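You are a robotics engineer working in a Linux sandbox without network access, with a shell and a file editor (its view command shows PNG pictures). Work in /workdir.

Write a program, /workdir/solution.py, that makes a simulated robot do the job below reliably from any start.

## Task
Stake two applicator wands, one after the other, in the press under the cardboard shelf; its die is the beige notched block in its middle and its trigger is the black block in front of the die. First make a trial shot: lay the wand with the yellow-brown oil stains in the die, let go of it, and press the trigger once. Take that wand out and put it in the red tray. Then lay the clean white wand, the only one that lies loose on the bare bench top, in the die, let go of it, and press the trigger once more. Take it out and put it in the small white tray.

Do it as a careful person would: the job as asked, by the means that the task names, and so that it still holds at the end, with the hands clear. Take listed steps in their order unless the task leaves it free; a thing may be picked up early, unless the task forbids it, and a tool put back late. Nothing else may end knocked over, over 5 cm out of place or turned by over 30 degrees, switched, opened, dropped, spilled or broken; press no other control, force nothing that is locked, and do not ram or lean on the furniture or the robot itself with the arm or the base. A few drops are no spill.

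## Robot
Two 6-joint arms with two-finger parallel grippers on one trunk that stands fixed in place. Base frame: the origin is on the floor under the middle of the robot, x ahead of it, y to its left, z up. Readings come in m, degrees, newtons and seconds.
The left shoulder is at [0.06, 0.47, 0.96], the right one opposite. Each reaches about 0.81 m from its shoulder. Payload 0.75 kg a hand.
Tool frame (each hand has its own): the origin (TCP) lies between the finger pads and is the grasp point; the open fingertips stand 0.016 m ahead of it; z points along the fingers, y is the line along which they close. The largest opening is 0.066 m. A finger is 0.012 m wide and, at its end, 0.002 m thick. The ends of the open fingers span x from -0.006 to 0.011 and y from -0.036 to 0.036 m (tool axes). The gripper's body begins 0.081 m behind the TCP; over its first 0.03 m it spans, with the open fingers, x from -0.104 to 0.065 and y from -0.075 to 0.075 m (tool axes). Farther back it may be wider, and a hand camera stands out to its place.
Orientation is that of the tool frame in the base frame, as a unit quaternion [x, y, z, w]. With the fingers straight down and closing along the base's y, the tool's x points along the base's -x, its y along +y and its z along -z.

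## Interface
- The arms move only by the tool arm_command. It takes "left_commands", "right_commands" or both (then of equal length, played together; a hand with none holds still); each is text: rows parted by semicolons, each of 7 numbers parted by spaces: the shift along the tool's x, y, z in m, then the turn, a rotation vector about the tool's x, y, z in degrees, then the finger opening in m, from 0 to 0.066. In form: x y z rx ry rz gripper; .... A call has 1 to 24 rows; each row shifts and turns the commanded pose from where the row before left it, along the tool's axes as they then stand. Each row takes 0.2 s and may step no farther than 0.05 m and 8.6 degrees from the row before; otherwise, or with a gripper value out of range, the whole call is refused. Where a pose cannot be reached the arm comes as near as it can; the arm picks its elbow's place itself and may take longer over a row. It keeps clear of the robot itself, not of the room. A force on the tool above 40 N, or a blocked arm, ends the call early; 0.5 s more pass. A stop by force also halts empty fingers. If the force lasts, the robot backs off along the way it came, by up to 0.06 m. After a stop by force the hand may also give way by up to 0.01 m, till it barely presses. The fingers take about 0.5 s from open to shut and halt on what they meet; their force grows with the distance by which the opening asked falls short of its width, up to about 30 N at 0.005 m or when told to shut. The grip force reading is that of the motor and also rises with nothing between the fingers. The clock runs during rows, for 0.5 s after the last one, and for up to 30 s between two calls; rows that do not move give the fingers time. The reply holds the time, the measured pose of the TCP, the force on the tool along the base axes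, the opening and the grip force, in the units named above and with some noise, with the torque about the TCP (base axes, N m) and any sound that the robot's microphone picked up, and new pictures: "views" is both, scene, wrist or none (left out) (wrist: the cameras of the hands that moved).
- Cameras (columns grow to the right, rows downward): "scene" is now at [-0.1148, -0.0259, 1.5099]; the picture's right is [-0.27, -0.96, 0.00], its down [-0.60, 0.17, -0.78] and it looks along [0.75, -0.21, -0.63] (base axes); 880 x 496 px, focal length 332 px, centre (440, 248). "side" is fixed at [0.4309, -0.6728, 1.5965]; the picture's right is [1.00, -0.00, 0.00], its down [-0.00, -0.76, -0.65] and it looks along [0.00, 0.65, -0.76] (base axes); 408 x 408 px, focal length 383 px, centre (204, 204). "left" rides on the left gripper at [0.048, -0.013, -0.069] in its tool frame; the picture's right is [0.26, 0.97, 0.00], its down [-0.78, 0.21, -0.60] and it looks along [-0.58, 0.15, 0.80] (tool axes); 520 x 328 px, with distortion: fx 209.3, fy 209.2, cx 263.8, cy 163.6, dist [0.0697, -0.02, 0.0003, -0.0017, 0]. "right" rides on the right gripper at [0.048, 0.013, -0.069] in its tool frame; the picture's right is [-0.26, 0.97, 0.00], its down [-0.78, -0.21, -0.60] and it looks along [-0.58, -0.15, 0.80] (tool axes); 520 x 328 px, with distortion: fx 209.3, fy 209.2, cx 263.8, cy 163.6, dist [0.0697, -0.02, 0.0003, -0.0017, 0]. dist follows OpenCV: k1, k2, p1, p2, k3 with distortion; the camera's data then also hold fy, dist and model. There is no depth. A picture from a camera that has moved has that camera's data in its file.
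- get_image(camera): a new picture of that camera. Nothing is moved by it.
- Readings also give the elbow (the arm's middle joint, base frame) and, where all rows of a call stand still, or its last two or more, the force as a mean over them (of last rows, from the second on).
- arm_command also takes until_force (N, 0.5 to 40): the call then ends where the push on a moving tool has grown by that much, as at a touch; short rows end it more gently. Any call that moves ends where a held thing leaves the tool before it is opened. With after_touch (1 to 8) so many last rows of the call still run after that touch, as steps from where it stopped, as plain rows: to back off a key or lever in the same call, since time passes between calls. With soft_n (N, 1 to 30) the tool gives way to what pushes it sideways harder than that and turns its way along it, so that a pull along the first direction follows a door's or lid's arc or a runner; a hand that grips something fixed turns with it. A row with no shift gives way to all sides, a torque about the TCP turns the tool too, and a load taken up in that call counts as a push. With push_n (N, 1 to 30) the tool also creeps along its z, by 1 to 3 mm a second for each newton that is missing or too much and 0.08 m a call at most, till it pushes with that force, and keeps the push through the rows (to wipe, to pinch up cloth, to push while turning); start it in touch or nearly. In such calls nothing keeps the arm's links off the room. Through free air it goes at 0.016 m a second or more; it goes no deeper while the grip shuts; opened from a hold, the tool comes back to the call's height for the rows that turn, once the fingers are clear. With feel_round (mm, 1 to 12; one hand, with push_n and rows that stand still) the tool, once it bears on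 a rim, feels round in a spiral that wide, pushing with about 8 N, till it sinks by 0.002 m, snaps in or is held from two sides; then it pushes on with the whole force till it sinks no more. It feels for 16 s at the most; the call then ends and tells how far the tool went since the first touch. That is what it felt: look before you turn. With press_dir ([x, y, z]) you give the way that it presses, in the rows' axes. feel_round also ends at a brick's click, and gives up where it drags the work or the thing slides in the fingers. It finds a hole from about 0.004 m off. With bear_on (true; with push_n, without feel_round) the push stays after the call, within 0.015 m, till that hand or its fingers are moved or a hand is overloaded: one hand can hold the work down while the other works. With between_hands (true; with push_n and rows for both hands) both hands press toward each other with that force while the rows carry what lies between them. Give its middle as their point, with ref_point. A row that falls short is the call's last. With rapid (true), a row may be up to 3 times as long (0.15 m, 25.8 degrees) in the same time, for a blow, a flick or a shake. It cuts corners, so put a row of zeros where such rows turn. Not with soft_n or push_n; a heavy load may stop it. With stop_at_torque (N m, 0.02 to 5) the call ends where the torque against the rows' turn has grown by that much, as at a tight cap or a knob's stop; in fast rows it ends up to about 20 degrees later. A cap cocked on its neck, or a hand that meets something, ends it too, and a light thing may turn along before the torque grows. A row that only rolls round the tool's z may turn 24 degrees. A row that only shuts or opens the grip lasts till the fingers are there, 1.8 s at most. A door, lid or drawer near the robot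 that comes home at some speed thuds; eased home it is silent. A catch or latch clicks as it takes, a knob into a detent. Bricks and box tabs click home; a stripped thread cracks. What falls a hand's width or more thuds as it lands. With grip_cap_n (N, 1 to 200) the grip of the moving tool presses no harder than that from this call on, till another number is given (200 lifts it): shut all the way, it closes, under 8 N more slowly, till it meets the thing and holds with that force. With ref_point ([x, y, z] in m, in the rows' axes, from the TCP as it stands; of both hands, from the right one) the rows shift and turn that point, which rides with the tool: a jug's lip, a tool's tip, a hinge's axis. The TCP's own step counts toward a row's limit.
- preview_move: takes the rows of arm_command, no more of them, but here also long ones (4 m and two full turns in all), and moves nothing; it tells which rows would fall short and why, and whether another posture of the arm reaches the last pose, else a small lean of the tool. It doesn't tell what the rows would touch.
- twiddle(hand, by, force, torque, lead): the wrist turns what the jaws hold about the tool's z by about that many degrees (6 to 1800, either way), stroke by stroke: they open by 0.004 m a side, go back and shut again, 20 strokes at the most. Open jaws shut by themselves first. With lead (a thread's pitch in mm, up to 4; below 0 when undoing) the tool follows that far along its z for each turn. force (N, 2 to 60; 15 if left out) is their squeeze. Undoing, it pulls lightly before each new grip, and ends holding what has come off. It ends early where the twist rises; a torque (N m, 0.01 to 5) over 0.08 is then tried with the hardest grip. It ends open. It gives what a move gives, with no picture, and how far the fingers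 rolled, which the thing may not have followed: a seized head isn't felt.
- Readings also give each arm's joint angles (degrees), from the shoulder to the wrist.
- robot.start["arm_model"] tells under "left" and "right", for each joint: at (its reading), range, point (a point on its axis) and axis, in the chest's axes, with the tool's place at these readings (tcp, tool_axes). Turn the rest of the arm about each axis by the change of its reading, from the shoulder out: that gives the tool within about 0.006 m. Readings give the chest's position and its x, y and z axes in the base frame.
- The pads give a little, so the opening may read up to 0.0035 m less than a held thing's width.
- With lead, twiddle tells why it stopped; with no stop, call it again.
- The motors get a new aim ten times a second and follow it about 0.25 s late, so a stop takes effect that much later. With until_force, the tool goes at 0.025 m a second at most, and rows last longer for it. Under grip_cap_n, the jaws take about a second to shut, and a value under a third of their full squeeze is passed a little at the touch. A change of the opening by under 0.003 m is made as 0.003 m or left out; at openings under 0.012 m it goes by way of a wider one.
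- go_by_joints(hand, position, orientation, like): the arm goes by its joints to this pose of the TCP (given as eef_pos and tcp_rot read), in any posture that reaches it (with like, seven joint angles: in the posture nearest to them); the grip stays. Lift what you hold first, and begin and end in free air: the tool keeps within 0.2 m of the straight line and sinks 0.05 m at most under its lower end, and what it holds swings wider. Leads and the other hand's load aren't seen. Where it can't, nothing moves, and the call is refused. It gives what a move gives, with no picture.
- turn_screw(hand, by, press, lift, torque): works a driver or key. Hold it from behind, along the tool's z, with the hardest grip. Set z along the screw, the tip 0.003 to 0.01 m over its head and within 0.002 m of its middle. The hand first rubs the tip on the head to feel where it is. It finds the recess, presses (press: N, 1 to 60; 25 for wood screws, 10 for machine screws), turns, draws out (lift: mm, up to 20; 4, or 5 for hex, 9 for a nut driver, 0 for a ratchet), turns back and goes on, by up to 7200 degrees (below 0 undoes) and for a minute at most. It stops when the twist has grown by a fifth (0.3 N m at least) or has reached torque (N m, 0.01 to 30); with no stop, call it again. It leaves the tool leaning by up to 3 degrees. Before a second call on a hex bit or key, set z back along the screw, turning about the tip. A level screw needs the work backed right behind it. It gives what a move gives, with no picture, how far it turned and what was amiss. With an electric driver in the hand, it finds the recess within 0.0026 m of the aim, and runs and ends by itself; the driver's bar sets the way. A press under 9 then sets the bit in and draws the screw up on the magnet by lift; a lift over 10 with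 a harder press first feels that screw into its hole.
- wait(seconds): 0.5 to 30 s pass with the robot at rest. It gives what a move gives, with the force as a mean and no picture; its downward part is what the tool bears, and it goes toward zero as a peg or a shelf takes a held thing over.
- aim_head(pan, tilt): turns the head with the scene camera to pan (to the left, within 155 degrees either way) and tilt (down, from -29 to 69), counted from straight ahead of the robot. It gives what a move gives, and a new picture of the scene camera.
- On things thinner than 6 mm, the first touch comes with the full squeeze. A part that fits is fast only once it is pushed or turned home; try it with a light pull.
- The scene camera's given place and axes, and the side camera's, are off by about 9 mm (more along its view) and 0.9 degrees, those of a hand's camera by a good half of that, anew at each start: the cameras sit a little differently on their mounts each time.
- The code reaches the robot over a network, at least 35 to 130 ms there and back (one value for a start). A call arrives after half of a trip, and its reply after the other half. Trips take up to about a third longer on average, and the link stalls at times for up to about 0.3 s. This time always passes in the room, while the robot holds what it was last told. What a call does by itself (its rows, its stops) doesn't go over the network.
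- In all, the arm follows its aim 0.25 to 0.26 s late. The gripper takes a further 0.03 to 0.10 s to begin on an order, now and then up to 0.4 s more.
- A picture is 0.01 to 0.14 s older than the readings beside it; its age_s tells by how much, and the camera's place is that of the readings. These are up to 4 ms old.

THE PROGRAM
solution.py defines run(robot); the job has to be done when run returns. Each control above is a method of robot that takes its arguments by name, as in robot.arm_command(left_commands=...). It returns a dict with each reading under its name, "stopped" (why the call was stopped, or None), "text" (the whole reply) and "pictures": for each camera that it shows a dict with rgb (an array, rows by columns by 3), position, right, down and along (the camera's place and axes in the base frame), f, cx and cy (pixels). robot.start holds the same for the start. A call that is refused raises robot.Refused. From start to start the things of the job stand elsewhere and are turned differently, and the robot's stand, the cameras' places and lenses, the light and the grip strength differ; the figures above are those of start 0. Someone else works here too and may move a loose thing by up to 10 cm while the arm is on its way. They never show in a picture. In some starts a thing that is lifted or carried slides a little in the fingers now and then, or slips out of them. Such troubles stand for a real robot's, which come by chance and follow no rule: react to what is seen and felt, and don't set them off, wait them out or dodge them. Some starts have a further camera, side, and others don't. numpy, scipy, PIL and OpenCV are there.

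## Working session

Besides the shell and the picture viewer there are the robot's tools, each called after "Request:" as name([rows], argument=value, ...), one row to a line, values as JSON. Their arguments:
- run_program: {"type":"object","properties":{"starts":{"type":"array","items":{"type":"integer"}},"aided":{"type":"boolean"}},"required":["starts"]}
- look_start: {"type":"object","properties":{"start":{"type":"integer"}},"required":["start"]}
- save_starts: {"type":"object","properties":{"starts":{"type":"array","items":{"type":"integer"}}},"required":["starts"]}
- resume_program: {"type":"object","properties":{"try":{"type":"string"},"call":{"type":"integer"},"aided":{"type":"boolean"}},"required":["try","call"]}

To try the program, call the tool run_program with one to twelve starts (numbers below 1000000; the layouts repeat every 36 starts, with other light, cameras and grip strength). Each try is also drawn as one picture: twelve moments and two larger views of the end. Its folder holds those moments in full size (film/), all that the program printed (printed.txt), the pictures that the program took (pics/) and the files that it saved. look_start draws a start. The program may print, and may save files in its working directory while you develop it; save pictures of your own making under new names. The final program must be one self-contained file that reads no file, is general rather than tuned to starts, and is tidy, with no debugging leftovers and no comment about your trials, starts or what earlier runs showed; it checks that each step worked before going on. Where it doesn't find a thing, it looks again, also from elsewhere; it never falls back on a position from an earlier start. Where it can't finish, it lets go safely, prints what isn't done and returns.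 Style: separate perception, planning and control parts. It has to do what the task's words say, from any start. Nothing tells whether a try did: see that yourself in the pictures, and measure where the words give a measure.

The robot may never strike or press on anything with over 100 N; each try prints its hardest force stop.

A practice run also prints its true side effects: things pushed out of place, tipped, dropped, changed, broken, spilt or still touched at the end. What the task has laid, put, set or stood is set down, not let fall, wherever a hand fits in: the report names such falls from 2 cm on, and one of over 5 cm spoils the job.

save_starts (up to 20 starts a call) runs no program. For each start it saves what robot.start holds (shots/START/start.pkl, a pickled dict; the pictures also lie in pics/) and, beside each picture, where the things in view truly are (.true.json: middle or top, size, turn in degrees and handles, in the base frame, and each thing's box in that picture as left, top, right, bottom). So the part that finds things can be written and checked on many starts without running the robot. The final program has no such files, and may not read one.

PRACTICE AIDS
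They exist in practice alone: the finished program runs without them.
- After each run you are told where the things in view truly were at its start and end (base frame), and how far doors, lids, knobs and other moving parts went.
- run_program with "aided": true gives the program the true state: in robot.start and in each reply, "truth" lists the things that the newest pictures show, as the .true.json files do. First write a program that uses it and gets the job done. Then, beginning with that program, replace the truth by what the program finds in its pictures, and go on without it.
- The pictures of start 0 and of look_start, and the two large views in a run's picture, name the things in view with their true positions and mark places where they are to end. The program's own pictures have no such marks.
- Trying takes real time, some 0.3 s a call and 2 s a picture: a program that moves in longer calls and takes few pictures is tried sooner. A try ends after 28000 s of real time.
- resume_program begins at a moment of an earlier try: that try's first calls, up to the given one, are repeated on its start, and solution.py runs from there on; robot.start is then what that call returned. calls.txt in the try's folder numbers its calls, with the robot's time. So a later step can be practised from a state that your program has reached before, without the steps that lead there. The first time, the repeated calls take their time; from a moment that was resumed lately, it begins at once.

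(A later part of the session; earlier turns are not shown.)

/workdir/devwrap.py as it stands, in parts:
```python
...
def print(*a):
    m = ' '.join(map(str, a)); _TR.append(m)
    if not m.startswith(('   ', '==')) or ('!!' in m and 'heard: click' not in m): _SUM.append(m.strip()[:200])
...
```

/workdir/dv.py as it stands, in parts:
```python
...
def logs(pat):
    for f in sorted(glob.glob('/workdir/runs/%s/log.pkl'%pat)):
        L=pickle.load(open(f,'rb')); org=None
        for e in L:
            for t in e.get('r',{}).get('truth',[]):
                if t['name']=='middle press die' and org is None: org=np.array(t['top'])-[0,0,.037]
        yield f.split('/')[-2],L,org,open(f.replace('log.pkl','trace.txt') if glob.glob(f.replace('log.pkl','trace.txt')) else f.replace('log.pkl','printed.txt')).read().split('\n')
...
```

Request:
run_program(starts=[30024,30026,30028,30032,30038,30042,30046,30052,30058,30037], aided=true)

```text
start 30024: the program ran to its end; ended at 492 s after 278 calls; force stops 0; side effects: none; picture: runs/026_start30024/film.png
truly, at the start (base frame, m): oil-stained wand middle [0.465, -0.347, 0.759], turned 0.0 degrees; middle press die top [0.485, -0.043, 0.787], turned -90.0 degrees; middle press trigger middle [0.474, -0.055, 0.785], slid to -0.0 (shut 0.0, open 0.003); reject tray middle [0.594, -0.346, 0.767], turned 159.0 degrees; applicator wand middle [0.495, 0.266, 0.759], turned -71.0 degrees; weighing tray middle [0.6, 0.335, 0.76], turned 0.0 degrees; flocked tip middle [0.465, -0.382, 0.759], turned 0.0 degrees; staking pin middle [0.511, 0.011, 0.796], slid to -0.0 (shut 0.0, open 0.006); wand stem middle [0.696, 0.002, 0.905], turned 146.0 degrees; wand stem middle [0.721, 0.001, 0.905], turned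 178.0 degrees; flocked tip middle [0.461, 0.255, 0.759], turned -71.0 degrees; cardboard sheet middle [0.737, -0.012, 0.892], turned -90.0 degrees; middle press air lever middle [0.736, -0.368, 0.794], turned to 0.0 degrees (shut 90.0, open 0.0); plastic bag middle [0.731, 0.011, 0.912]; cardboard sheet middle [0.737, -0.01, 0.885], turned -91.0 degrees; cardboard sheet middle [0.737, -0.008, 0.878], turned -90.0 degrees
truly, at the end (base frame, m): oil-stained wand middle [0.566, -0.352, 0.763], turned 78.0 degrees; middle press die top [0.485, -0.043, 0.787], turned -90.0 degrees; middle press trigger middle [0.474, -0.055, 0.785], slid to -0.0 (shut 0.0, open 0.003); reject tray middle [0.594, -0.346, 0.767], turned 159.0 degrees; applicator wand middle [0.583, 0.346, 0.763], turned 90.0 degrees; weighing tray middle [0.6, 0.335, 0.76], turned 0.0 degrees; square bottle cap middle [0.485, 0.377, 0.763], turned -42.0 degrees; masking tape roll middle [0.604, 0.208, 0.803], turned -20.0 degrees; wide tape roll middle [0.603, 0.206, 0.772], turned -70.0 degrees; staking pin middle [0.511, 0.011, 0.796], slid to -0.0 (shut 0.0, open 0.006); flocked tip middle [0.618, 0.346, 0.763], turned 90.0 degrees; fan head middle [0.542, 0.572, 0.878], turned to -0.0 degrees (shut 0.0, open 45.0); wand stem middle [0.696, 0.119, 0.905], turned 128.0 degrees; fan rotor middle [0.542, 0.578, 0.88], turned to 0.0 degrees (shut 0.0, open 360.0); tissue pack middle [0.617, 0.452, 0.767], turned -8.0 degrees; wand stem middle [0.694, 0.095, 0.905], turned -72.0 degrees
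truly, parts that move: middle press trigger slides from 0 (shut) to 3 (open) mm: -0 at the start, -0 to 2.3 on the way, -0 at the end; staking pin slides from 0 (shut) to 6 (open) mm: -0 at the start, -0 to 5.3 on the way, -0 at the end; middle press air lever turns from 90 (shut) to 0 (open) degrees: 0 at the start, 0 to 0 on the way, 0 at the end; fan head turns from 0 (shut) to 45 (open) degrees: -0 at the start, -0 to -0 on the way, -0 at the end; fan rotor turns from 0 (shut) to 360 (open) degrees: 0 at the start, 0 to 0 on the way, 0 at the end; fan switch slides from 0 (shut) to 12 (open) mm: 0 at the start, 0 to 0 on the way, 0 at the end
die#80 [ 2 -2 46] t90 | die#82 [ 2 -2 46] t90 | CLICK#95 | die#107 [ 2  0 46] t90 | tray#135 [  81 -309   13] t90 | die#218 [ 2 -1 46] t90 | die#221 [ 2 -1 46] t90 | CLICK#232 | die#243 [ 2  1 46] t90 | tray#277 [ 98 389  13] t90 | both wands are staked and in their trays | calls 278 cpu 58

start 30026: the program ran to its end; ended at 470 s after 269 calls; force stops 0; side effects: none; picture: runs/026_start30026/film.png
truly, at the start (base frame, m): oil-stained wand middle [0.515, -0.347, 0.759], turned 0.0 degrees; middle press die top [0.535, -0.043, 0.787], turned -90.0 degrees; middle press trigger middle [0.524, -0.055, 0.785], slid to -0.0 (shut 0.0, open 0.003); reject tray middle [0.647, -0.484, 0.767], turned 63.0 degrees; applicator wand middle [0.545, 0.266, 0.759], turned -71.0 degrees; weighing tray middle [0.65, 0.335, 0.76], turned 0.0 degrees; staking pin middle [0.561, -0.122, 0.796], slid to -0.0 (shut 0.0, open 0.006); flocked tip middle [0.515, -0.382, 0.759], turned 0.0 degrees
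truly, at the end (base frame, m): middle press die top [0.535, -0.043, 0.787], turned -90.0 degrees; middle press trigger middle [0.524, -0.055, 0.785], slid to -0.0 (shut 0.0, open 0.003); reject tray middle [0.647, -0.484, 0.767], turned 63.0 degrees; applicator wand middle [0.633, 0.339, 0.762], turned 108.0 degrees; weighing tray middle [0.65, 0.335, 0.76], turned 0.0 degrees; square bottle cap middle [0.535, 0.377, 0.763], turned -42.0 degrees; masking tape roll middle [0.654, 0.208, 0.803], turned -20.0 degrees; wide tape roll middle [0.653, 0.206, 0.772], turned -70.0 degrees; staking pin middle [0.561, 0.011, 0.796], slid to -0.0 (shut 0.0, open 0.006); flocked tip middle [0.668, 0.339, 0.758], turned 108.0 degrees; wand stem middle [0.746, 0.119, 0.905], turned 128.0 degrees; fan head middle [0.592, 0.572, 0.878], turned to -0.0 degrees (shut 0.0, open 45.0); tissue pack middle [0.667, 0.452, 0.767], turned -8.0 degrees; wand stem middle [0.744, 0.095, 0.905], turned -72.0 degrees; wand stem middle [0.758, 0.069, 0.905], turned 118.0 degrees; fan switch middle [0.61, 0.548, 0.773], slid to 0.0 (shut 0.0, open 0.012)
truly, parts that move: middle press trigger slides from 0 (shut) to 3 (open) mm: -0 at the start, -0 to 2.3 on the way, -0 at the end; staking pin slides from 0 (shut) to 6 (open) mm: -0 at the start, -0 to 4.9 on the way, -0 at the end; fan head turns from 0 (shut) to 45 (open) degrees: -0 at the start, -0 to -0 on the way, -0 at the end; fan rotor turns from 0 (shut) to 360 (open) degrees: 0 at the start, 0 to 0 on the way, 0 at the end; middle press air lever turns from 90 (shut) to 0 (open) degrees: 0 at the start, 0 to 0 on the way, 0 at the end; fan switch slides from 0 (shut) to 12 (open) mm: 0 at the start, 0 to 0 on the way, 0 at the end
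die#83 [ 1  0 46] t90 | die#85 [ 1  0 46] t90 | CLICK#96 | die#104 [ 1  0 46] t90 | tray#133 [ 104 -441   13] t90 | die#215 [ 2  1 46] t90 | die#218 [ 2  1 46] t90 | CLICK#229 | die#238 [ 2  0 46] t90 | tray#268 [ 98 382  12] t96 | both wands are staked and in their trays | calls 269 cpu 46

start 30028: the program ran to its end; ended at 530 s after 288 calls; force stops 0; side effects: none; picture: runs/026_start30028/film.png
truly, at the start (base frame, m): oil-stained wand middle [0.465, -0.247, 0.759], turned 0.0 degrees; middle press die top [0.485, 0.057, 0.787], turned -90.0 degrees; middle press trigger middle [0.474, 0.045, 0.785], slid to -0.0 (shut 0.0, open 0.003); reject tray middle [0.584, -0.36, 0.767], turned -56.0 degrees; applicator wand middle [0.495, 0.366, 0.759], turned -71.0 degrees; weighing tray middle [0.622, 0.421, 0.76], turned 179.0 degrees; flocked tip middle [0.461, 0.355, 0.759], turned -71.0 degrees; masking tape roll middle [0.604, 0.308, 0.803], turned -20.0 degrees; wand stem middle [0.696, 0.219, 0.905], turned 128.0 degrees; staking pin middle [0.511, -0.022, 0.796], slid to -0.0 (shut 0.0, open 0.006); wand stem middle [0.708, 0.169, 0.905], turned 118.0 degrees; wide tape roll middle [0.603, 0.306, 0.772], turned -70.0 degrees; wand stem middle [0.694, 0.195, 0.905], turned -72.0 degrees; wand stem middle [0.696, 0.102, 0.905], turned 146.0 degrees; square bottle cap middle [0.485, 0.477, 0.763], turned -42.0 degrees; plastic bag middle [0.731, 0.111, 0.912]
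truly, at the end (base frame, m): oil-stained wand middle [0.596, -0.414, 0.763], turned -136.0 degrees; middle press die top [0.485, 0.057, 0.787], turned -90.0 degrees; middle press trigger middle [0.474, 0.045, 0.785], slid to -0.0 (shut 0.0, open 0.003); reject tray middle [0.585, -0.419, 0.767], turned -57.0 degrees; applicator wand middle [0.61, 0.425, 0.763], turned 68.0 degrees; weighing tray middle [0.622, 0.421, 0.76], turned 179.0 degrees; square bottle cap middle [0.485, 0.477, 0.763], turned -42.0 degrees; masking tape roll middle [0.604, 0.308, 0.803], turned -20.0 degrees; wide tape roll middle [0.603, 0.306, 0.772], turned -70.0 degrees; staking pin middle [0.511, 0.111, 0.796], slid to -0.0 (shut 0.0, open 0.006); wand stem middle [0.696, 0.219, 0.905], turned 128.0 degrees; flocked tip middle [0.642, 0.411, 0.763], turned 68.0 degrees; fan head middle [0.542, 0.672, 0.878], turned to -0.0 degrees (shut 0.0, open 45.0); fan rotor middle [0.542, 0.678, 0.88], turned to 0.0 degrees (shut 0.0, open 360.0); tissue pack middle [0.617, 0.552, 0.767], turned -8.0 degrees; wand stem middle [0.694, 0.195, 0.905], turned -72.0 degrees
truly, parts that move: middle press trigger slides from 0 (shut) to 3 (open) mm: -0 at the start, -0 to 3 on the way, -0 at the end; staking pin slides from 0 (shut) to 6 (open) mm: -0 at the start, -0 to 4.9 on the way, -0 at the end; fan head turns from 0 (shut) to 45 (open) degrees: -0 at the start, -0 to -0 on the way, -0 at the end; fan rotor turns from 0 (shut) to 360 (open) degrees: 0 at the start, 0 to 0 on the way, 0 at the end; middle press air lever turns from 90 (shut) to 0 (open) degrees: 0 at the start, 0 to 0 on the way, 0 at the end; fan switch slides from 0 (shut) to 12 (open) mm: 0 at the start, 0 to 0 on the way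, 0 at the end
die#79 [ 2  0 46] t90 | die#81 [ 2  0 46] t90 | CLICK#92 | die#104 [ 2  0 46] t90 | tray#141 [ 111 -471   13] t90 | die#224 [ 2 -1 46] t90 | die#227 [ 2 -1 46] t90 | CLICK#238 | die#250 [ 2  1 46] t90 | tray#287 [125 368  13] t90 | both wands are staked and in their trays | calls 288 cpu 55

start 30032: the program ran to its end; ended at 366 s after 151 calls; force stops 0; side effects: none; picture: runs/026_start30032/film.png
truly, at the start (base frame, m): oil-stained wand middle [0.515, -0.347, 0.759], turned 0.0 degrees; middle press die top [0.535, -0.043, 0.787], turned -90.0 degrees; middle press trigger middle [0.524, -0.055, 0.785], slid to -0.0 (shut 0.0, open 0.003); reject tray middle [0.714, -0.452, 0.767], turned 142.0 degrees; applicator wand middle [0.545, 0.266, 0.759], turned -71.0 degrees; weighing tray middle [0.65, 0.335, 0.76], turned 0.0 degrees; staking pin middle [0.561, -0.122, 0.796], slid to -0.0 (shut 0.0, open 0.006); staking pin middle [0.561, 0.011, 0.796], slid to -0.0 (shut 0.0, open 0.006)
truly, at the end (base frame, m): oil-stained wand middle [0.524, -0.33, 0.759], turned 91.0 degrees; middle press die top [0.535, -0.043, 0.787], turned -90.0 degrees; middle press trigger middle [0.524, -0.055, 0.785], slid to -0.0 (shut 0.0, open 0.003); reject tray middle [0.714, -0.452, 0.767], turned 142.0 degrees; applicator wand middle [0.545, 0.266, 0.759], turned -71.0 degrees; weighing tray middle [0.65, 0.335, 0.76], turned 0.0 degrees; flocked tip middle [0.559, -0.33, 0.759], turned 91.0 degrees; fan head middle [0.592, 0.572, 0.878], turned to -0.0 degrees (shut 0.0, open 45.0); fan rotor middle [0.592, 0.578, 0.88], turned to 0.0 degrees (shut 0.0, open 360.0); square bottle cap middle [0.535, 0.377, 0.763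], turned -42.0 degrees
truly, parts that move: middle press trigger slides from 0 (shut) to 3 (open) mm: -0 at the start, -0 to -0 on the way, -0 at the end; staking pin slides from 0 (shut) to 6 (open) mm: -0 at the start, -0 to -0 on the way, -0 at the end; fan head turns from 0 (shut) to 45 (open) degrees: -0 at the start, -0 to -0 on the way, -0 at the end; fan rotor turns from 0 (shut) to 360 (open) degrees: 0 at the start, 0 to 0 on the way, 0 at the end; middle press air lever turns from 90 (shut) to 0 (open) degrees: 0 at the start, 0 to 0 on the way, 0 at the end
oil-stained wand: the wand is not where it was | oil-stained wand: the right hand has no way to turn the wand | oil-stained wand: the right hand has no way to turn the wand | oil-stained wand: the right hand has no way to turn the wand | oil-stained wand: the wand is not where it was | oil-stained wand: the wand is not where it was | oil-stained wand: the wand was not found | oil-stained wand: the right hand has no way to turn the wand | not done: stake the oil-stained wand with one shot (0 heard); put the oil-stained wand in the red tray; stake the clean wand with one shot (0 heard); put the clean wand in the white tray | calls 151 cpu 125

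start 30038: the program ran to its end; ended at 493 s after 272 calls; force stops 0; side effects: none; picture: runs/026_start30038/film.png
truly, at the start (base frame, m): oil-stained wand middle [0.465, -0.347, 0.759], turned 0.0 degrees; middle press die top [0.485, -0.043, 0.787], turned -90.0 degrees; middle press trigger middle [0.474, -0.055, 0.785], slid to -0.0 (shut 0.0, open 0.003); reject tray middle [0.623, -0.435, 0.767], turned 64.0 degrees; applicator wand middle [0.495, 0.266, 0.759], turned -71.0 degrees; weighing tray middle [0.618, 0.326, 0.76], turned 174.0 degrees; flocked tip middle [0.461, 0.255, 0.759], turned -71.0 degrees; staking pin middle [0.511, 0.011, 0.796], slid to -0.0 (shut 0.0, open 0.006); masking tape roll middle [0.604, 0.208, 0.803], turned -20.0 degrees; wide tape roll middle [0.603, 0.206, 0.772], turned -70.0 degrees; staking pin middle [0.511, -0.122, 0.796], slid to -0.0 (shut 0.0, open 0.006); square bottle cap middle [0.485, 0.377, 0.763], turned -42.0 degrees; wand stem middle [0.696, 0.119, 0.905], turned 128.0 degrees; wand stem middle [0.708, 0.069, 0.905], turned 118.0 degrees; wand stem middle [0.694, 0.095, 0.905], turned -72.0 degrees; flocked tip middle [0.465, -0.382, 0.759], turned 0.0 degrees
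truly, at the end (base frame, m): oil-stained wand middle [0.613, -0.434, 0.763], turned -96.0 degrees; middle press die top [0.485, -0.043, 0.787], turned -90.0 degrees; middle press trigger middle [0.474, -0.055, 0.785], slid to -0.0 (shut 0.0, open 0.003); reject tray middle [0.623, -0.435, 0.767], turned 64.0 degrees; applicator wand middle [0.609, 0.331, 0.763], turned 64.0 degrees; weighing tray middle [0.618, 0.326, 0.76], turned 174.0 degrees; square bottle cap middle [0.485, 0.377, 0.763], turned -42.0 degrees; masking tape roll middle [0.604, 0.208, 0.803], turned -20.0 degrees; staking pin middle [0.511, -0.122, 0.796], slid to -0.0 (shut 0.0, open 0.006); wide tape roll middle [0.603, 0.206, 0.772], turned -70.0 degrees; staking pin middle [0.511, 0.011, 0.796], slid to -0.0 (shut 0.0, open 0.006); wand stem middle [0.696, 0.119, 0.905], turned 128.0 degrees; flocked tip middle [0.641, 0.316, 0.763], turned 64.0 degrees; fan head middle [0.542, 0.572, 0.878], turned to -0.0 degrees (shut 0.0, open 45.0); fan rotor middle [0.542, 0.578, 0.88], turned to 0.0 degrees (shut 0.0, open 360.0); tissue pack middle [0.617, 0.452, 0.767], turned -8.0 degrees
truly, parts that move: middle press trigger slides from 0 (shut) to 3 (open) mm: -0 at the start, -0 to 2.8 on the way, -0 at the end; staking pin slides from 0 (shut) to 6 (open) mm: -0 at the start, -0 to 4.9 on the way, -0 at the end; fan head turns from 0 (shut) to 45 (open) degrees: -0 at the start, -0 to -0 on the way, -0 at the end; fan rotor turns from 0 (shut) to 360 (open) degrees: 0 at the start, 0 to 0 on the way, 0 at the end; middle press air lever turns from 90 (shut) to 0 (open) degrees: 0 at the start, 0 to 0 on the way, 0 at the end; fan switch slides from 0 (shut) to 12 (open) mm: 0 at the start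, 0 to 0 on the way, 0 at the end; stapler arm turns from 0 (shut) to 9 (open) degrees: -0 at the start, -0 to -0 on the way, -0 at the end
die#76 [ 1  1 46] t90 | die#78 [ 1  1 46] t90 | CLICK#88 | die#100 [ 2  1 46] t90 | tray#130 [ 128 -391   13] t90 | die#211 [ 1 -1 46] t90 | die#214 [ 1 -1 46] t90 | CLICK#225 | die#237 [ 1  0 46] t90 | tray#271 [124 374  13] t90 | both wands are staked and in their trays | calls 272 cpu 52

start 30042: the program ran to its end; ended at 664 s after 291 calls; force stops 0; side effects: none; picture: runs/026_start30042/film.png
truly, at the start (base frame, m): oil-stained wand middle [0.465, -0.297, 0.759], turned 0.0 degrees; middle press die top [0.485, 0.007, 0.787], turned -90.0 degrees; middle press trigger middle [0.474, -0.005, 0.785], slid to -0.0 (shut 0.0, open 0.003); reject tray middle [0.569, -0.415, 0.767], turned -70.0 degrees; applicator wand middle [0.495, 0.316, 0.759], turned -71.0 degrees; weighing tray middle [0.6, 0.372, 0.76], turned -179.0 degrees; flocked tip middle [0.461, 0.305, 0.759], turned -71.0 degrees; staking pin middle [0.511, 0.061, 0.796], slid to -0.0 (shut 0.0, open 0.006); masking tape roll middle [0.604, 0.258, 0.803], turned -20.0 degrees; wide tape roll middle [0.603, 0.256, 0.772], turned -70.0 degrees; wand stem middle [0.696, 0.169, 0.905], turned 128.0 degrees; square bottle cap middle [0.485, 0.427, 0.763], turned -42.0 degrees; wand stem middle [0.708, 0.119, 0.905], turned 118.0 degrees; wand stem middle [0.694, 0.145, 0.905], turned -72.0 degrees; staking pin middle [0.511, -0.072, 0.796], slid to -0.0 (shut 0.0, open 0.006); wand stem middle [0.696, 0.052, 0.905], turned 146.0 degrees
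truly, at the end (base frame, m): oil-stained wand middle [0.577, -0.411, 0.762], turned 68.0 degrees; middle press die top [0.485, 0.007, 0.787], turned -90.0 degrees; middle press trigger middle [0.474, -0.005, 0.785], slid to -0.0 (shut 0.0, open 0.003); reject tray middle [0.569, -0.415, 0.767], turned -70.0 degrees; applicator wand middle [0.472, 0.348, 0.758], turned 126.0 degrees; weighing tray middle [0.6, 0.372, 0.76], turned -179.0 degrees; square bottle cap middle [0.485, 0.427, 0.763], turned -42.0 degrees; masking tape roll middle [0.604, 0.258, 0.803], turned -20.0 degrees; staking pin middle [0.511, -0.072, 0.796], slid to -0.0 (shut 0.0, open 0.006); wide tape roll middle [0.603, 0.256, 0.772], turned -70.0 degrees; staking pin middle [0.511, 0.061, 0.796], slid to -0.0 (shut 0.0, open 0.006); wand stem middle [0.696, 0.169, 0.905], turned 128.0 degrees; fan head middle [0.542, 0.622, 0.878], turned to -0.0 degrees (shut 0.0, open 45.0); flocked tip middle [0.604, -0.434, 0.758], turned 68.0 degrees; fan rotor middle [0.542, 0.628, 0.88], turned to 0.0 degrees (shut 0.0, open 360.0); wand stem middle [0.694, 0.145, 0.905], turned -72.0 degrees
truly, parts that move: middle press trigger slides from 0 (shut) to 3 (open) mm: -0 at the start, -0 to 2.3 on the way, -0 at the end; staking pin slides from 0 (shut) to 6 (open) mm: -0 at the start, -0 to 4.9 on the way, -0 at the end; fan head turns from 0 (shut) to 45 (open) degrees: -0 at the start, -0 to -0 on the way, -0 at the end; fan rotor turns from 0 (shut) to 360 (open) degrees: 0 at the start, 0 to 0 on the way, 0 at the end; middle press air lever turns from 90 (shut) to 0 (open) degrees: 0 at the start, 0 to 0 on the way, 0 at the end; fan switch slides from 0 (shut) to 12 (open) mm: 0 at the start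, 0 to 0 on the way, 0 at the end
die#78 [ 1  1 46] t90 | die#80 [ 1  1 46] t90 | CLICK#91 | die#100 [ 1  0 46] t90 | tray#131 [  92 -418   12] t96 | clean wand: the wand was not found | clean wand: the wand is not where it was | clean wand: the wand was not found | clean wand: the wand was not found | clean wand: the wand was not found | clean wand: the wand was not found | clean wand: the wand was not found | clean wand: the wand was not found | not done: stake the clean wand with one shot (0 heard); put the clean wand in the white tray | calls 291 cpu 194

start 30046: the program ran to its end; ended at 507 s after 266 calls; force stops 0; side effects: none; picture: runs/026_start30046/film.png
truly, at the start (base frame, m): oil-stained wand middle [0.515, -0.347, 0.759], turned 0.0 degrees; middle press die top [0.535, -0.043, 0.787], turned -90.0 degrees; middle press trigger middle [0.524, -0.055, 0.785], slid to -0.0 (shut 0.0, open 0.003); reject tray middle [0.609, -0.352, 0.767], turned -77.0 degrees; applicator wand middle [0.545, 0.266, 0.759], turned -71.0 degrees; weighing tray middle [0.65, 0.335, 0.76], turned 0.0 degrees; staking pin middle [0.561, -0.122, 0.796], slid to -0.0 (shut 0.0, open 0.006); staking pin middle [0.561, 0.011, 0.796], slid to -0.0 (shut 0.0, open 0.006); wand stem middle [0.746, 0.002, 0.905], turned 146.0 degrees; masking tape roll middle [0.654, 0.208, 0.803], turned -20.0 degrees; wand stem middle [0.746, 0.119, 0.905], turned 128.0 degrees; wand stem middle [0.771, 0.001, 0.905], turned 178.0 degrees; wide tape roll middle [0.653, 0.206, 0.772], turned -70.0 degrees; wand stem middle [0.758, 0.069, 0.905], turned 118.0 degrees; wand stem middle [0.744, 0.095, 0.905], turned -72.0 degrees; square bottle cap middle [0.535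, 0.377, 0.763], turned -42.0 degrees
truly, at the end (base frame, m): oil-stained wand middle [0.619, -0.349, 0.762], turned -168.0 degrees; middle press die top [0.535, -0.043, 0.787], turned -90.0 degrees; middle press trigger middle [0.524, -0.055, 0.785], slid to -0.0 (shut 0.0, open 0.003); reject tray middle [0.611, -0.352, 0.767], turned -78.0 degrees; applicator wand middle [0.635, 0.341, 0.762], turned 110.0 degrees; weighing tray middle [0.65, 0.335, 0.76], turned 0.0 degrees; square bottle cap middle [0.535, 0.377, 0.763], turned -42.0 degrees; masking tape roll middle [0.654, 0.208, 0.803], turned -20.0 degrees; wide tape roll middle [0.653, 0.206, 0.772], turned -70.0 degrees; staking pin middle [0.561, 0.011, 0.796], slid to -0.0 (shut 0.0, open 0.006); flocked tip middle [0.67, 0.342, 0.758], turned 110.0 degrees; fan head middle [0.592, 0.572, 0.878], turned to -0.0 degrees (shut 0.0, open 45.0); wand stem middle [0.746, 0.119, 0.905], turned 128.0 degrees; fan rotor middle [0.592, 0.578, 0.88], turned to 0.0 degrees (shut 0.0, open 360.0); tissue pack middle [0.667, 0.452, 0.767], turned -8.0 degrees; wand stem middle [0.744, 0.095, 0.905], turned -72.0 degrees
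truly, parts that move: middle press trigger slides from 0 (shut) to 3 (open) mm: -0 at the start, -0 to 2.1 on the way, -0 at the end; staking pin slides from 0 (shut) to 6 (open) mm: -0 at the start, -0 to 5 on the way, -0 at the end; fan head turns from 0 (shut) to 45 (open) degrees: -0 at the start, -0 to -0 on the way, -0 at the end; fan rotor turns from 0 (shut) to 360 (open) degrees: 0 at the start, 0 to 0 on the way, 0 at the end; middle press air lever turns from 90 (shut) to 0 (open) degrees: 0 at the start, 0 to 0 on the way, 0 at the end; fan switch slides from 0 (shut) to 12 (open) mm: 0 at the start, 0 to 0 on the way, 0 at the end
die#79 [ 1  0 46] t90 | die#81 [ 1  0 46] t90 | CLICK#91 | die#100 [ 1  1 46] t90 | tray#134 [  84 -306   12] t96 | die#209 [ 1  1 46] t90 | die#212 [ 1  1 46] t90 | CLICK#222 | die#234 [ 2  0 46] t90 | tray#265 [100 384  12] t96 | both wands are staked and in their trays | calls 266 cpu 51

start 30052: the program ran to its end; ended at 507 s after 274 calls; force stops 0; side effects: none; picture: runs/026_start30052/film.png
truly, at the start (base frame, m): oil-stained wand middle [0.465, -0.297, 0.759], turned 0.0 degrees; middle press die top [0.485, 0.007, 0.787], turned -90.0 degrees; middle press trigger middle [0.474, -0.005, 0.785], slid to -0.0 (shut 0.0, open 0.003); reject tray middle [0.574, -0.428, 0.767], turned 9.0 degrees; applicator wand middle [0.495, 0.316, 0.759], turned -71.0 degrees; weighing tray middle [0.652, 0.375, 0.76], turned -6.0 degrees; staking pin middle [0.511, -0.072, 0.796], slid to -0.0 (shut 0.0, open 0.006); staking pin middle [0.511, 0.061, 0.796], slid to -0.0 (shut 0.0, open 0.006); flocked tip middle [0.461, 0.305, 0.759], turned -71.0 degrees; masking tape roll middle [0.604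, 0.258, 0.803], turned -20.0 degrees; wand stem middle [0.696, 0.169, 0.905], turned 128.0 degrees; wide tape roll middle [0.603, 0.256, 0.772], turned -70.0 degrees; wand stem middle [0.708, 0.119, 0.905], turned 118.0 degrees; wand stem middle [0.696, 0.052, 0.905], turned 146.0 degrees; wand stem middle [0.694, 0.145, 0.905], turned -72.0 degrees; square bottle cap middle [0.485, 0.427, 0.763], turned -42.0 degrees
truly, at the end (base frame, m): oil-stained wand middle [0.566, -0.43, 0.762], turned -102.0 degrees; middle press die top [0.485, 0.007, 0.787], turned -90.0 degrees; middle press trigger middle [0.474, -0.005, 0.785], slid to -0.0 (shut 0.0, open 0.003); reject tray middle [0.574, -0.428, 0.767], turned 9.0 degrees; applicator wand middle [0.647, 0.386, 0.763], turned 86.0 degrees; weighing tray middle [0.652, 0.375, 0.76], turned -6.0 degrees; square bottle cap middle [0.485, 0.427, 0.763], turned -42.0 degrees; masking tape roll middle [0.604, 0.258, 0.803], turned -20.0 degrees; wide tape roll middle [0.603, 0.256, 0.772], turned -70.0 degrees; staking pin middle [0.511, 0.061, 0.796], slid to -0.0 (shut 0.0, open 0.006); wand stem middle [0.696, 0.169, 0.905], turned 128.0 degrees; fan head middle [0.542, 0.622, 0.878], turned to -0.0 degrees (shut 0.0, open 45.0); fan rotor middle [0.542, 0.628, 0.88], turned to 0.0 degrees (shut 0.0, open 360.0); tissue pack middle [0.617, 0.502, 0.767], turned -8.0 degrees; wand stem middle [0.694, 0.145, 0.905], turned -72.0 degrees; wand stem middle [0.708, 0.119, 0.905], turned 118.0 degrees
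truly, parts that move: middle press trigger slides from 0 (shut) to 3 (open) mm: -0 at the start, -0 to 3 on the way, -0 at the end; staking pin slides from 0 (shut) to 6 (open) mm: -0 at the start, -0 to 4.9 on the way, -0 at the end; fan head turns from 0 (shut) to 45 (open) degrees: -0 at the start, -0 to -0 on the way, -0 at the end; fan rotor turns from 0 (shut) to 360 (open) degrees: 0 at the start, 0 to 0 on the way, 0 at the end; middle press air lever turns from 90 (shut) to 0 (open) degrees: 0 at the start, 0 to 0 on the way, 0 at the end; fan switch slides from 0 (shut) to 12 (open) mm: 0 at the start, 0 to 0 on the way, 0 at the end
die#77 [ 2  1 46] t90 | die#79 [ 2  1 46] t90 | CLICK#90 | die#100 [ 2  0 46] t90 | tray#132 [  81 -437   12] t94 | die#212 [ 2  1 46] t90 | die#215 [ 2  1 46] t90 | CLICK#226 | die#235 [ 2  1 46] t90 | tray#273 [162 379  13] t90 | both wands are staked and in their trays | calls 274 cpu 50

start 30058: the program ran to its end; ended at 548 s after 291 calls; force stops 0; side effects: none; picture: runs/026_start30058/film.png
truly, at the start (base frame, m): oil-stained wand middle [0.465, -0.347, 0.759], turned 0.0 degrees; middle press die top [0.485, -0.043, 0.787], turned -90.0 degrees; middle press trigger middle [0.474, -0.055, 0.785], slid to -0.0 (shut 0.0, open 0.003); reject tray middle [0.607, -0.369, 0.767], turned 119.0 degrees; applicator wand middle [0.494, 0.266, 0.759], turned -71.0 degrees; weighing tray middle [0.618, 0.334, 0.76], turned 3.0 degrees; staking pin middle [0.511, 0.011, 0.796], slid to -0.0 (shut 0.0, open 0.006); staking pin middle [0.511, -0.122, 0.796], slid to -0.0 (shut 0.0, open 0.006); masking tape roll middle [0.604, 0.208, 0.803], turned -20.0 degrees; wand stem middle [0.696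, 0.119, 0.905], turned 128.0 degrees; wide tape roll middle [0.603, 0.206, 0.772], turned -70.0 degrees; wand stem middle [0.708, 0.07, 0.905], turned 118.0 degrees; wand stem middle [0.696, 0.002, 0.905], turned 146.0 degrees; wand stem middle [0.694, 0.095, 0.905], turned -72.0 degrees; square bottle cap middle [0.485, 0.377, 0.763], turned -42.0 degrees; wand stem middle [0.721, 0.001, 0.905], turned 178.0 degrees
truly, at the end (base frame, m): oil-stained wand middle [0.62, -0.359, 0.763], turned -161.0 degrees; middle press die top [0.485, -0.043, 0.787], turned -90.0 degrees; middle press trigger middle [0.474, -0.055, 0.785], slid to -0.0 (shut 0.0, open 0.003); reject tray middle [0.606, -0.369, 0.767], turned 119.0 degrees; applicator wand middle [0.61, 0.334, 0.763], turned 73.0 degrees; weighing tray middle [0.618, 0.334, 0.76], turned 3.0 degrees; square bottle cap middle [0.485, 0.377, 0.763], turned -42.0 degrees; masking tape roll middle [0.604, 0.208, 0.803], turned -20.0 degrees; wide tape roll middle [0.603, 0.206, 0.772], turned -70.0 degrees; staking pin middle [0.511, 0.011, 0.796], slid to -0.0 (shut 0.0, open 0.006); fan head middle [0.542, 0.572, 0.878], turned to -0.0 degrees (shut 0.0, open 45.0); wand stem middle [0.696, 0.119, 0.905], turned 128.0 degrees; flocked tip middle [0.643, 0.323, 0.763], turned 75.0 degrees; fan rotor middle [0.542, 0.578, 0.88], turned to 0.0 degrees (shut 0.0, open 360.0); tissue pack middle [0.617, 0.452, 0.767], turned -8.0 degrees; wand stem middle [0.694, 0.095, 0.905], turned -72.0 degrees
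truly, parts that move: middle press trigger slides from 0 (shut) to 3 (open) mm: -0 at the start, -0 to 1.9 on the way, -0 at the end; staking pin slides from 0 (shut) to 6 (open) mm: -0 at the start, -0 to 4.9 on the way, -0 at the end; fan head turns from 0 (shut) to 45 (open) degrees: -0 at the start, -0 to -0 on the way, -0 at the end; fan rotor turns from 0 (shut) to 360 (open) degrees: 0 at the start, 0 to 0 on the way, 0 at the end; middle press air lever turns from 90 (shut) to 0 (open) degrees: 0 at the start, 0 to 0 on the way, 0 at the end; fan switch slides from 0 (shut) to 12 (open) mm: 0 at the start, 0 to 0 on the way, 0 at the end; stapler arm turns from 0 (shut) to 9 (open) degrees: -0 at the start, -0 to -0 on the way, -0 at the end
die#88 [ 1 -1 46] t90 | die#90 [ 1 -1 46] t90 | CLICK#100 | die#111 [ 2  1 46] t90 | tray#144 [ 135 -316   13] t90 | die#227 [ 1  0 46] t90 | die#230 [ 1  0 46] t90 | CLICK#241 | die#253 [ 1  0 46] t90 | tray#290 [125 377  13] t90 | both wands are staked and in their trays | calls 291 cpu 52

start 30037: the program ran to its end; ended at 507 s after 274 calls; force stops 0; side effects: none; picture: runs/026_start30037/film.png
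truly, at the start (base frame, m): oil-stained wand middle [0.515, -0.397, 0.759], turned 0.0 degrees; middle press die top [0.535, -0.093, 0.787], turned -90.0 degrees; middle press trigger middle [0.524, -0.105, 0.785], slid to -0.0 (shut 0.0, open 0.003); reject tray middle [0.627, -0.394, 0.767], turned -1.0 degrees; applicator wand middle [0.545, 0.216, 0.759], turned -71.0 degrees; weighing tray middle [0.65, 0.285, 0.76], turned 0.0 degrees; flocked tip middle [0.511, 0.205, 0.759], turned -71.0 degrees; staking pin middle [0.561, -0.172, 0.796], slid to -0.0 (shut 0.0, open 0.006); staking pin middle [0.561, -0.039, 0.796], slid to -0.0 (shut 0.0, open 0.006); masking tape roll middle [0.654, 0.158, 0.803], turned -20.0 degrees; square bottle cap middle [0.535, 0.327, 0.763], turned -42.0 degrees; wide tape roll middle [0.653, 0.156, 0.772], turned -70.0 degrees; wand stem middle [0.746, 0.069, 0.905], turned 128.0 degrees; wand stem middle [0.758, 0.019, 0.905], turned 118.0 degrees; wand stem middle [0.744, 0.045, 0.905], turned -72.0 degrees; wand stem middle [0.746, -0.048, 0.905], turned 146.0 degrees
truly, at the end (base frame, m): oil-stained wand middle [0.613, -0.402, 0.762], turned 109.0 degrees; middle press die top [0.535, -0.093, 0.787], turned -90.0 degrees; middle press trigger middle [0.524, -0.105, 0.785], slid to -0.0 (shut 0.0, open 0.003); reject tray middle [0.627, -0.394, 0.767], turned -1.0 degrees; applicator wand middle [0.636, 0.294, 0.762], turned 109.0 degrees; weighing tray middle [0.65, 0.285, 0.76], turned 0.0 degrees; square bottle cap middle [0.535, 0.327, 0.763], turned -42.0 degrees; masking tape roll middle [0.654, 0.158, 0.803], turned -20.0 degrees; wide tape roll middle [0.653, 0.156, 0.772], turned -70.0 degrees; staking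 pin middle [0.561, -0.039, 0.796], slid to -0.0 (shut 0.0, open 0.006); flocked tip middle [0.67, 0.294, 0.758], turned 109.0 degrees; fan head middle [0.592, 0.522, 0.878], turned to -0.0 degrees (shut 0.0, open 45.0); wand stem middle [0.746, 0.069, 0.905], turned 128.0 degrees; fan rotor middle [0.592, 0.528, 0.88], turned to 0.0 degrees (shut 0.0, open 360.0); tissue pack middle [0.667, 0.402, 0.767], turned -8.0 degrees; wand stem middle [0.744, 0.045, 0.905], turned -72.0 degrees
truly, parts that move: middle press trigger slides from 0 (shut) to 3 (open) mm: -0 at the start, -0 to 2 on the way, -0 at the end; staking pin slides from 0 (shut) to 6 (open) mm: -0 at the start, -0 to 4.9 on the way, -0 at the end; fan head turns from 0 (shut) to 45 (open) degrees: -0 at the start, -0 to -0 on the way, -0 at the end; fan rotor turns from 0 (shut) to 360 (open) degrees: 0 at the start, 0 to 0 on the way, 0 at the end; middle press air lever turns from 90 (shut) to 0 (open) degrees: 0 at the start, 0 to 0 on the way, 0 at the end; fan switch slides from 0 (shut) to 12 (open) mm: 0 at the start, 0 to 0 on the way, 0 at the end; stapler arm turns from 0 (shut) to 9 (open) degrees: -0 at the start, -0 to -0 on the way, -0 at the end
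die#85 [ 1  0 46] t90 | die#87 [ 1  0 46] t90 | CLICK#98 | die#110 [ 1  0 46] t90 | tray#142 [  78 -309   12] t97 | die#217 [ 1 -2 46] t90 | die#220 [ 1 -2 46] t90 | CLICK#230 | die#243 [ 1 -1 46] t90 | tray#273 [101 387  12] t96 | both wands are staked and in their trays | calls 274 cpu 48
```

```bash
cd /workdir && cat > t47.py <<'EOF'
from dv import *
# wand truth changes
for name,L,org,T in logs(sys.argv[1]):
    last={}
    for e in L:
        for t in e.get('r',{}).get('truth',[]) or []:
            if t['name']!=sys.argv[2]: continue
            c=np.r_[(np.array(t['centre'])-org)*1000,t['yaw']-90,t['tilt']]
            if t['name'] not in last or norm(c-last[t['name']][1])>3: print(name,'#%d..%d'%(last.get(t['name'],[0])[0],e['n']),c.round())
            last[t['name']]=(e['n'],c)
EOF
python3 t47.py 026_start30032 "oil-stained wand" | head -20; python3 t47.py 026_start30042 "applicator wand" | head; grep -v creep runs/026_start30032/trace.txt | sed -n 12,60p | cut -c1-170
```

```text
026_start30032 #0..0 [ -20. -304.    9.  -90.   90.]
026_start30032 #30..31 [ -20. -303.   13.  -89.   90.]
026_start30032 #31..32 [ -21. -302.   51.  -88.   91.]
026_start30032 #33..34 [  -9. -285.   54.    7.   92.]
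026_start30032 #34..35 [  -8. -283.   26.    6.   91.]
026_start30032 #35..36 [ -10. -288.   15.    8.   92.]
026_start30032 #36..37 [ -10. -287.   12.    8.   92.]
026_start30032 #38..39 [ -11. -287.    9.    1.   90.]
026_start30042 #0..0 [  10.  309.    9. -161.   90.]
026_start30042 #182..183 [  10.  308.   55. -160.   90.]
026_start30042 #184..185 [   5.  309.  233. -116.   73.]
026_start30042 #185..186 [ -8. 336. 231.  -9.  80.]
026_start30042 #186..187 [-12. 340.  59.  23.  84.]
026_start30042 #187..188 [-12. 340.  28.  23.  84.]
026_start30042 #188..189 [-15. 342.  17.  23.  85.]
026_start30042 #189..190 [-16. 342.  12.  23.  85.]
026_start30042 #190..191 [-13. 341.   8.  36.  96.]
   #12 tray q0.44 ([  29.7 -356.7   -1.8] h-89.6 d-0.1)
   #12 tray q0.99 ([ 173.5 -407.2    0.4] h-37.7 d0.1)
== right find_wand #12
   #13 travel(1) ([ -40. -310.  130.] y-5 p35 r0) err [-0.7  1.5 -0.2] rot 0.5 e110
   #14 lying q0.85 ([ -20.6 -287.1    9. ] h-89.8 d3.7) true [ -20 -304    9] err [-0.6  0.4 -1.1] tilt 90 intool [-55.  -22.2 109.7]
   looks_like True True
== right take_loose #14
   #15 travel(1) ([ -36.1 -281.9   63. ] y-90 p10 r16) err [-0.4  2.1 -0.1] rot 0.5 e92
   #16 lying q0.92 ([ -20.1 -286.6    8.2] h-90.0 d0.6) true [ -20 -304    9] err [-0.1  0.9 -1. ] tilt 90 intool [-2.6  0.1 58.2]
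   #17 travel(1) ([ -20.6 -281.8   65.2] y-90 p10 r0) err [-0.9  2.6 -0.4] rot 0.8 e74
   #18 lying q0.83 ([ -20.8 -285.4    8.3] h-89.7 d1.4) true [ -20 -304    9] err [-0.7  2.1 -1.1] tilt 90 intool [-3.4 -0.4 56.8]
   #18 lying q0.85 ([ -20.6 -285.5    9. ] h-89.8 d0.0) true [ -20 -304    9] err [-0.5  2.  -0. ] tilt 90 intool [-3.2 -0.3 56.6]
   #20 slide(1) ([ -20.6 -280.2   43.2] y-90 p10 r-0) err [0.5 2.1 1.1] rot 0.8 e74
   #21 lying q0.75 ([ -20.6 -285.8    9. ] h-89.9 d0.0) true [ -20 -304    9] err [-0.5  1.7 -0. ] tilt 90 intool [ 2.  -0.1 35.7]
   #23 sink(2) ([ -20.6 -280.5   30.2] y-90 p10 r-0) err [-0.3  0.3  0.4] rot 0.3 e74
   #24 lying q0.66 ([ -20.8 -285.8    9. ] h-90.0 d-0.0) true [ -20 -304    9] err [-0.8  1.7  0. ] tilt 90 intool [ 2.2 -0.5 21.9]
   #26 sink(2) ([ -20.8 -280.6   20.2] y-90 p10 r0) err [0.3 0.2 0.1] rot 0.1 e74
   #27 lying q0.69 ([ -20.8 -285.7    9. ] h-90.0 d-0.1) true [ -20 -304    9] err [-0.8  1.8  0. ] tilt 90 intool [ 3.7 -0.1 11.8]
   #28 fingers -> 17.3 force 9.5
   #31 lift_off(3) got [0.8 1.1 4.3] e74
   #32 slide(1) ([ -21.4 -279.6   64.1] y-90 p10 r0) err [ 0.   2.2 -1.7] rot 0.7 e73
   #33 held q0.64 ([ -21.7 -286.1   57.5] h-90.8 d-1.1) true [ -21 -302   52] err [-0.9 -0.6  5.8] tilt 91 intool [7.8 0.6 7. ]
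   #33 held q0.53 ([ -21.1 -283.    52.1] h-90.6 d0.6) true [ -21 -302   52] err [-0.3  2.5 -0. ] tilt 91 intool [ 3.8  0.1 11.8]
== right put_down #33
   #34 travel(1) ([ -30.8 -285.    67.4] y0 p10 r0) err [ 0.1  2.1 -1. ] rot 0.7 e89
   #35 slide(1) ([ -30.8 -285.    37.4] y0 p10 r0) err [ 1.8  3.1 -0.1] rot 0.8 e89
   #38 sink(3) ([ -30.8 -285.    22.4] y0 p10 r0) err [-1.4  0.2 -0.6] rot 0.6 e90
== right release #38
   #43 lift_off(4) got [ 1.6 -0.5  5. ] e90
   #44 slide(1) ([ -30.6 -284.1   66.6] y0 p10 r0) err [ 0.5  1.3 -2.4] rot 0.6 e89
== right take_loose #45
   #46 travel(1) ([ -35.6 -284.8   62.3] y0 p40 r0) err [ 0.8  3.  -0.6] rot 0.6 e112
   #47 lying q0.43 ([ -26.8 -283.6    8.9] h-1.7 d-3.8) true [ -11 -287    9] err [0.7 2.9 1. ] tilt 90 intool [-27.9   1.5  45.5]
oil-stained wand: the wand is not where it was
== right get_clear #47
   #50 lift_off(3) got [-1.6 -1.4  2.1] e112
   #51 slide(1) ([ -34.8 -283.   106.6] y-0 p40 r1) err [-0.3  1.8  0.3] rot 0.4 e111
== right find_tray #52
   #53 travel(1) ([ -20. -460.  220.] y-25 p38 r0) err [-1.2  3.1 -4.6] rot 1.0 e103
   #54 tray q0.82 ([ 169.8 -407.6    0.6] h-38.3 d0.2)
   #54 tray q0.37 ([ 168.8 -417.1   -0.3] h-25.5 d0.0)
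   #54 tray q0.67 ([ 199.2 -416.4   -0.9] h-38.1 d0.1)
   #54 tray q0.54 ([  16.3 -389.2    1.1] h-89.9 d-0.1)
   #54 tray q0.82 ([ 169.8 -407.6    0.6] h-38.3 d0.2)
== right find_wand #54
   #55 travel(1) ([ -40. -310.  130.] y-5 p35 r0) err [-2.4  3.5 -1.7] rot 0.7 e109
   #56 lying q0.49 ([ -27.  -266.9    8.1] h93.6 d-10.0) true [ -11 -287    9] err [-17.   36.4   2. ] tilt 90 intool [-59.6 -39.8 106.3]
   #56 lying q0.25 ([ -58.4 -371.5    9.1] h97.5 d-0.6) true [ -11 -287    9] err [-49.6 -68.2   0.2] tilt 90 intool [-75.7  68.3  92.7]
   #56 lying q0.29 ([ -58.4 -216.8    8.3] h-92.7 d0.7) true [ -11 -287    9] err [-48.2  53.7  -0.9] tilt 90 intool [-89.2 -86.6  86. ]
```

```bash
cd /workdir && awk '/left find_press/{c=1} c' runs/026_start30042/trace.txt | grep -v "creep\|tray q" | sed -n 8,50p | cut -c1-170
```

```text
   #141 travel(1) ([ 40. 390. 200.] y15 p38 r0) err [ 0.5 -1.5  1.5] rot 0.8 e100
== left find_wand #142
   #143 travel(1) ([-40. 310. 130.] y5 p35 r0) err [ 1.4 -1.7  1.7] rot 0.6 e115
   #144 lying q0.20 ([-56.1 362.    8.7] h-97.1 d0.7) true [ 10 309   9] err [-68.2  36.7  -0.5] tilt 90 intool [-80.7 -57.3  93.1]
   #145 travel(1) ([-30. 380. 150.] y15 p35 r0) err [ 1.2 -2.9  2.1] rot 0.7 e116
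   #146 lying q0.29 ([-60.3 419.9   9.3] h-91.1 d0.3) true [ 10 309   9] err [-70.6  94.4   0.2] tilt 90 intool [-98.4 -50.9 104.7]
   #147 travel(1) ([-50. 250. 120.] y-0 p40 r0) err [ 0.8 -0.   1.7] rot 0.3 e114
   #148 lying q0.24 ([ 49.8 380.    8.1] h-81.9 d0.6) true [ 10 309   9] err [42.2 54.7 -1.1] tilt 90 intool [   1.3 -130.9  150.6]
   #149 travel(1) ([ 30. 410. 170.] y15 p38 r0) err [-1.3 -1.1 -0.8] rot 1.0 e107
   #150 lying q0.42 ([168.3 431.6   8.1] h166.0 d-0.7) true [ 10 309   9] err [142.3 126.6  -0.7] tilt 90 intool [ 10.1  13.  214.5]
   #150 lying q0.32 ([179.3 335.1   9.3] h88.3 d-1.5) true [ 10 309   9] err [169.8  42.6   0.7] tilt 90 intool [ -0.  108.8 204.1]
   #150 lying q0.36 ([ 26.7 321.6  10. ] h-156.1 d-3.0) true [ 10 309   9] err [1.7 6.  1.9] tilt 90 intool [-117.6   82.4  110.7]
   #151 travel(1) ([-60. 150. 130.] y-0 p35 r0) err [0.8 0.6 1.3] rot 0.6 e95
   #152 lying q0.18 ([-57.2 204.    9. ] h-98.9 d0.4) true [ 10 309   9] err [ -69.8 -121.3   -0.2] tilt 90 intool [-69.2 -55.3 101.5]
   #153 travel(1) ([-60.  30. 130.] y0 p35 r-14) err [0.7 1.5 1. ] rot 0.4 e78
   #154 lying q0.24 ([-58.5 -52.5   9. ] h96.6 d0.4) true [ 10 309   9] err [ -70.4 -345.1   -0.2] tilt 90 intool [-79.7  52.5 113.3]
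   #154 lying q0.25 ([-57.8  57.1   8.7] h-98.3 d2.6) true [ 10 309   9] err [ -70.2 -268.3   -1. ] tilt 90 intool [-63.9 -56.6  93.6]
   #154 lying q0.54 ([36.2 11.5 23.1] h90.1 d11.3) true [ 10 309   9] err [  26.2 -281.3   10.9] tilt 90 intool [ 19.3  -2.6 141.2]
clean wand: the wand was not found
== left get_clear #154
== left find_tray #155
   #156 travel(1) ([ 40. 390. 200.] y15 p38 r0) err [-1.3  1.1  1.3] rot 0.8 e101
== left find_wand #157
   #158 travel(1) ([-40. 310. 130.] y5 p35 r0) err [ 1.8 -1.4  4. ] rot 0.9 e115
   #159 lying q0.19 ([-56.4 362.7   8.7] h-97.0 d0.7) true [ 10 309   9] err [-68.4  37.3  -0.5] tilt 90 intool [-82.9 -57.5  93.9]
   #160 travel(1) ([-30. 380. 150.] y15 p35 r0) err [ 0.7 -1.7  2.2] rot 0.7 e116
   #161 lying q0.30 ([-61.2 422.    9. ] h-91.1 d-0.1) true [ 10 309   9] err [-71.5  96.5   0.1] tilt 90 intool [-98.3 -51.7 105.2]
   #162 travel(1) ([-50. 250. 120.] y-0 p40 r0) err [0.3 0.8 1. ] rot 0.4 e114
   #163 lying q0.21 ([-57.  172.6   9.1] h96.7 d-0.7) true [ 10 309   9] err [ -69.  -120.     0.3] tilt 90 intool [-78.1  77.7  80.8]
   #164 travel(1) ([ 30. 410. 170.] y15 p38 r0) err [-1.9 -0.1 -0.5] rot 0.8 e107
   #165 lying q0.78 ([ 29.7 308.    7.8] h-161.8 d-2.3) true [ 10 309   9] err [ 4.1 -6.2 -0.6] tilt 90 intool [-121.8   95.6  113.2]
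   looks_like False True
== left take_loose #165
   #166 travel(1) ([ 18.5 320.5  62.5] y18 p20 r-16) err [-0.8 -1.1  0.6] rot 0.4 e103
   #167 lying q0.87 ([ 28.7 311.8  10.2] h-160.8 d-0.6) true [ 10 309   9] err [ 3.1 -2.6  1.4] tilt 90 intool [-9.5 -4.2 52. ]
   #168 travel(1) ([ 23.3 305.9  64.7] y18 p20 r0) err [ 0.6 -1.4  1.3] rot 0.3 e91
   #169 lying q0.95 ([ 28.4 312.2   9.7] h-160.6 d-1.4) true [ 10 309   9] err [ 2.9 -2.2  1. ] tilt 90 intool [-13.5  -6.8  55.6]
   #169 lying q0.90 ([ 28.3 312.4   9. ] h-160.6 d-0.0) true [ 10 309   9] err [ 2.8 -2.1  0. ] tilt 90 intool [-13.5  -6.8  55.7]
   #171 slide(1) ([ 22.  310.1  42.7] y19 p20 r0) err [ 2.  -2.1  2.7] rot 0.5 e92
   #172 lying q0.90 ([ 28.5 312.6   9. ] h-160.7 d-0.1) true [ 10 309   9] err [ 2.9 -1.8  0.1] tilt 90 intool [-6.3 -2.9 35.1]
   #174 sink(2) ([ 22.1 310.4  29.7] y19 p20 r-0) err [0.7 0.9 0.9] rot 0.2 e92
   #175 lying q0.84 ([ 28.6 312.8   9. ] h-160.8 d-0.2) true [ 10 309   9] err [ 3.  -1.6  0.1] tilt 90 intool [-1.6  0.4 21.8]
   #178 sink(3) ([ 22.3 310.6  19.7] y19 p20 r-0) err [1.2 0.  0.3] rot 0.4 e92
```

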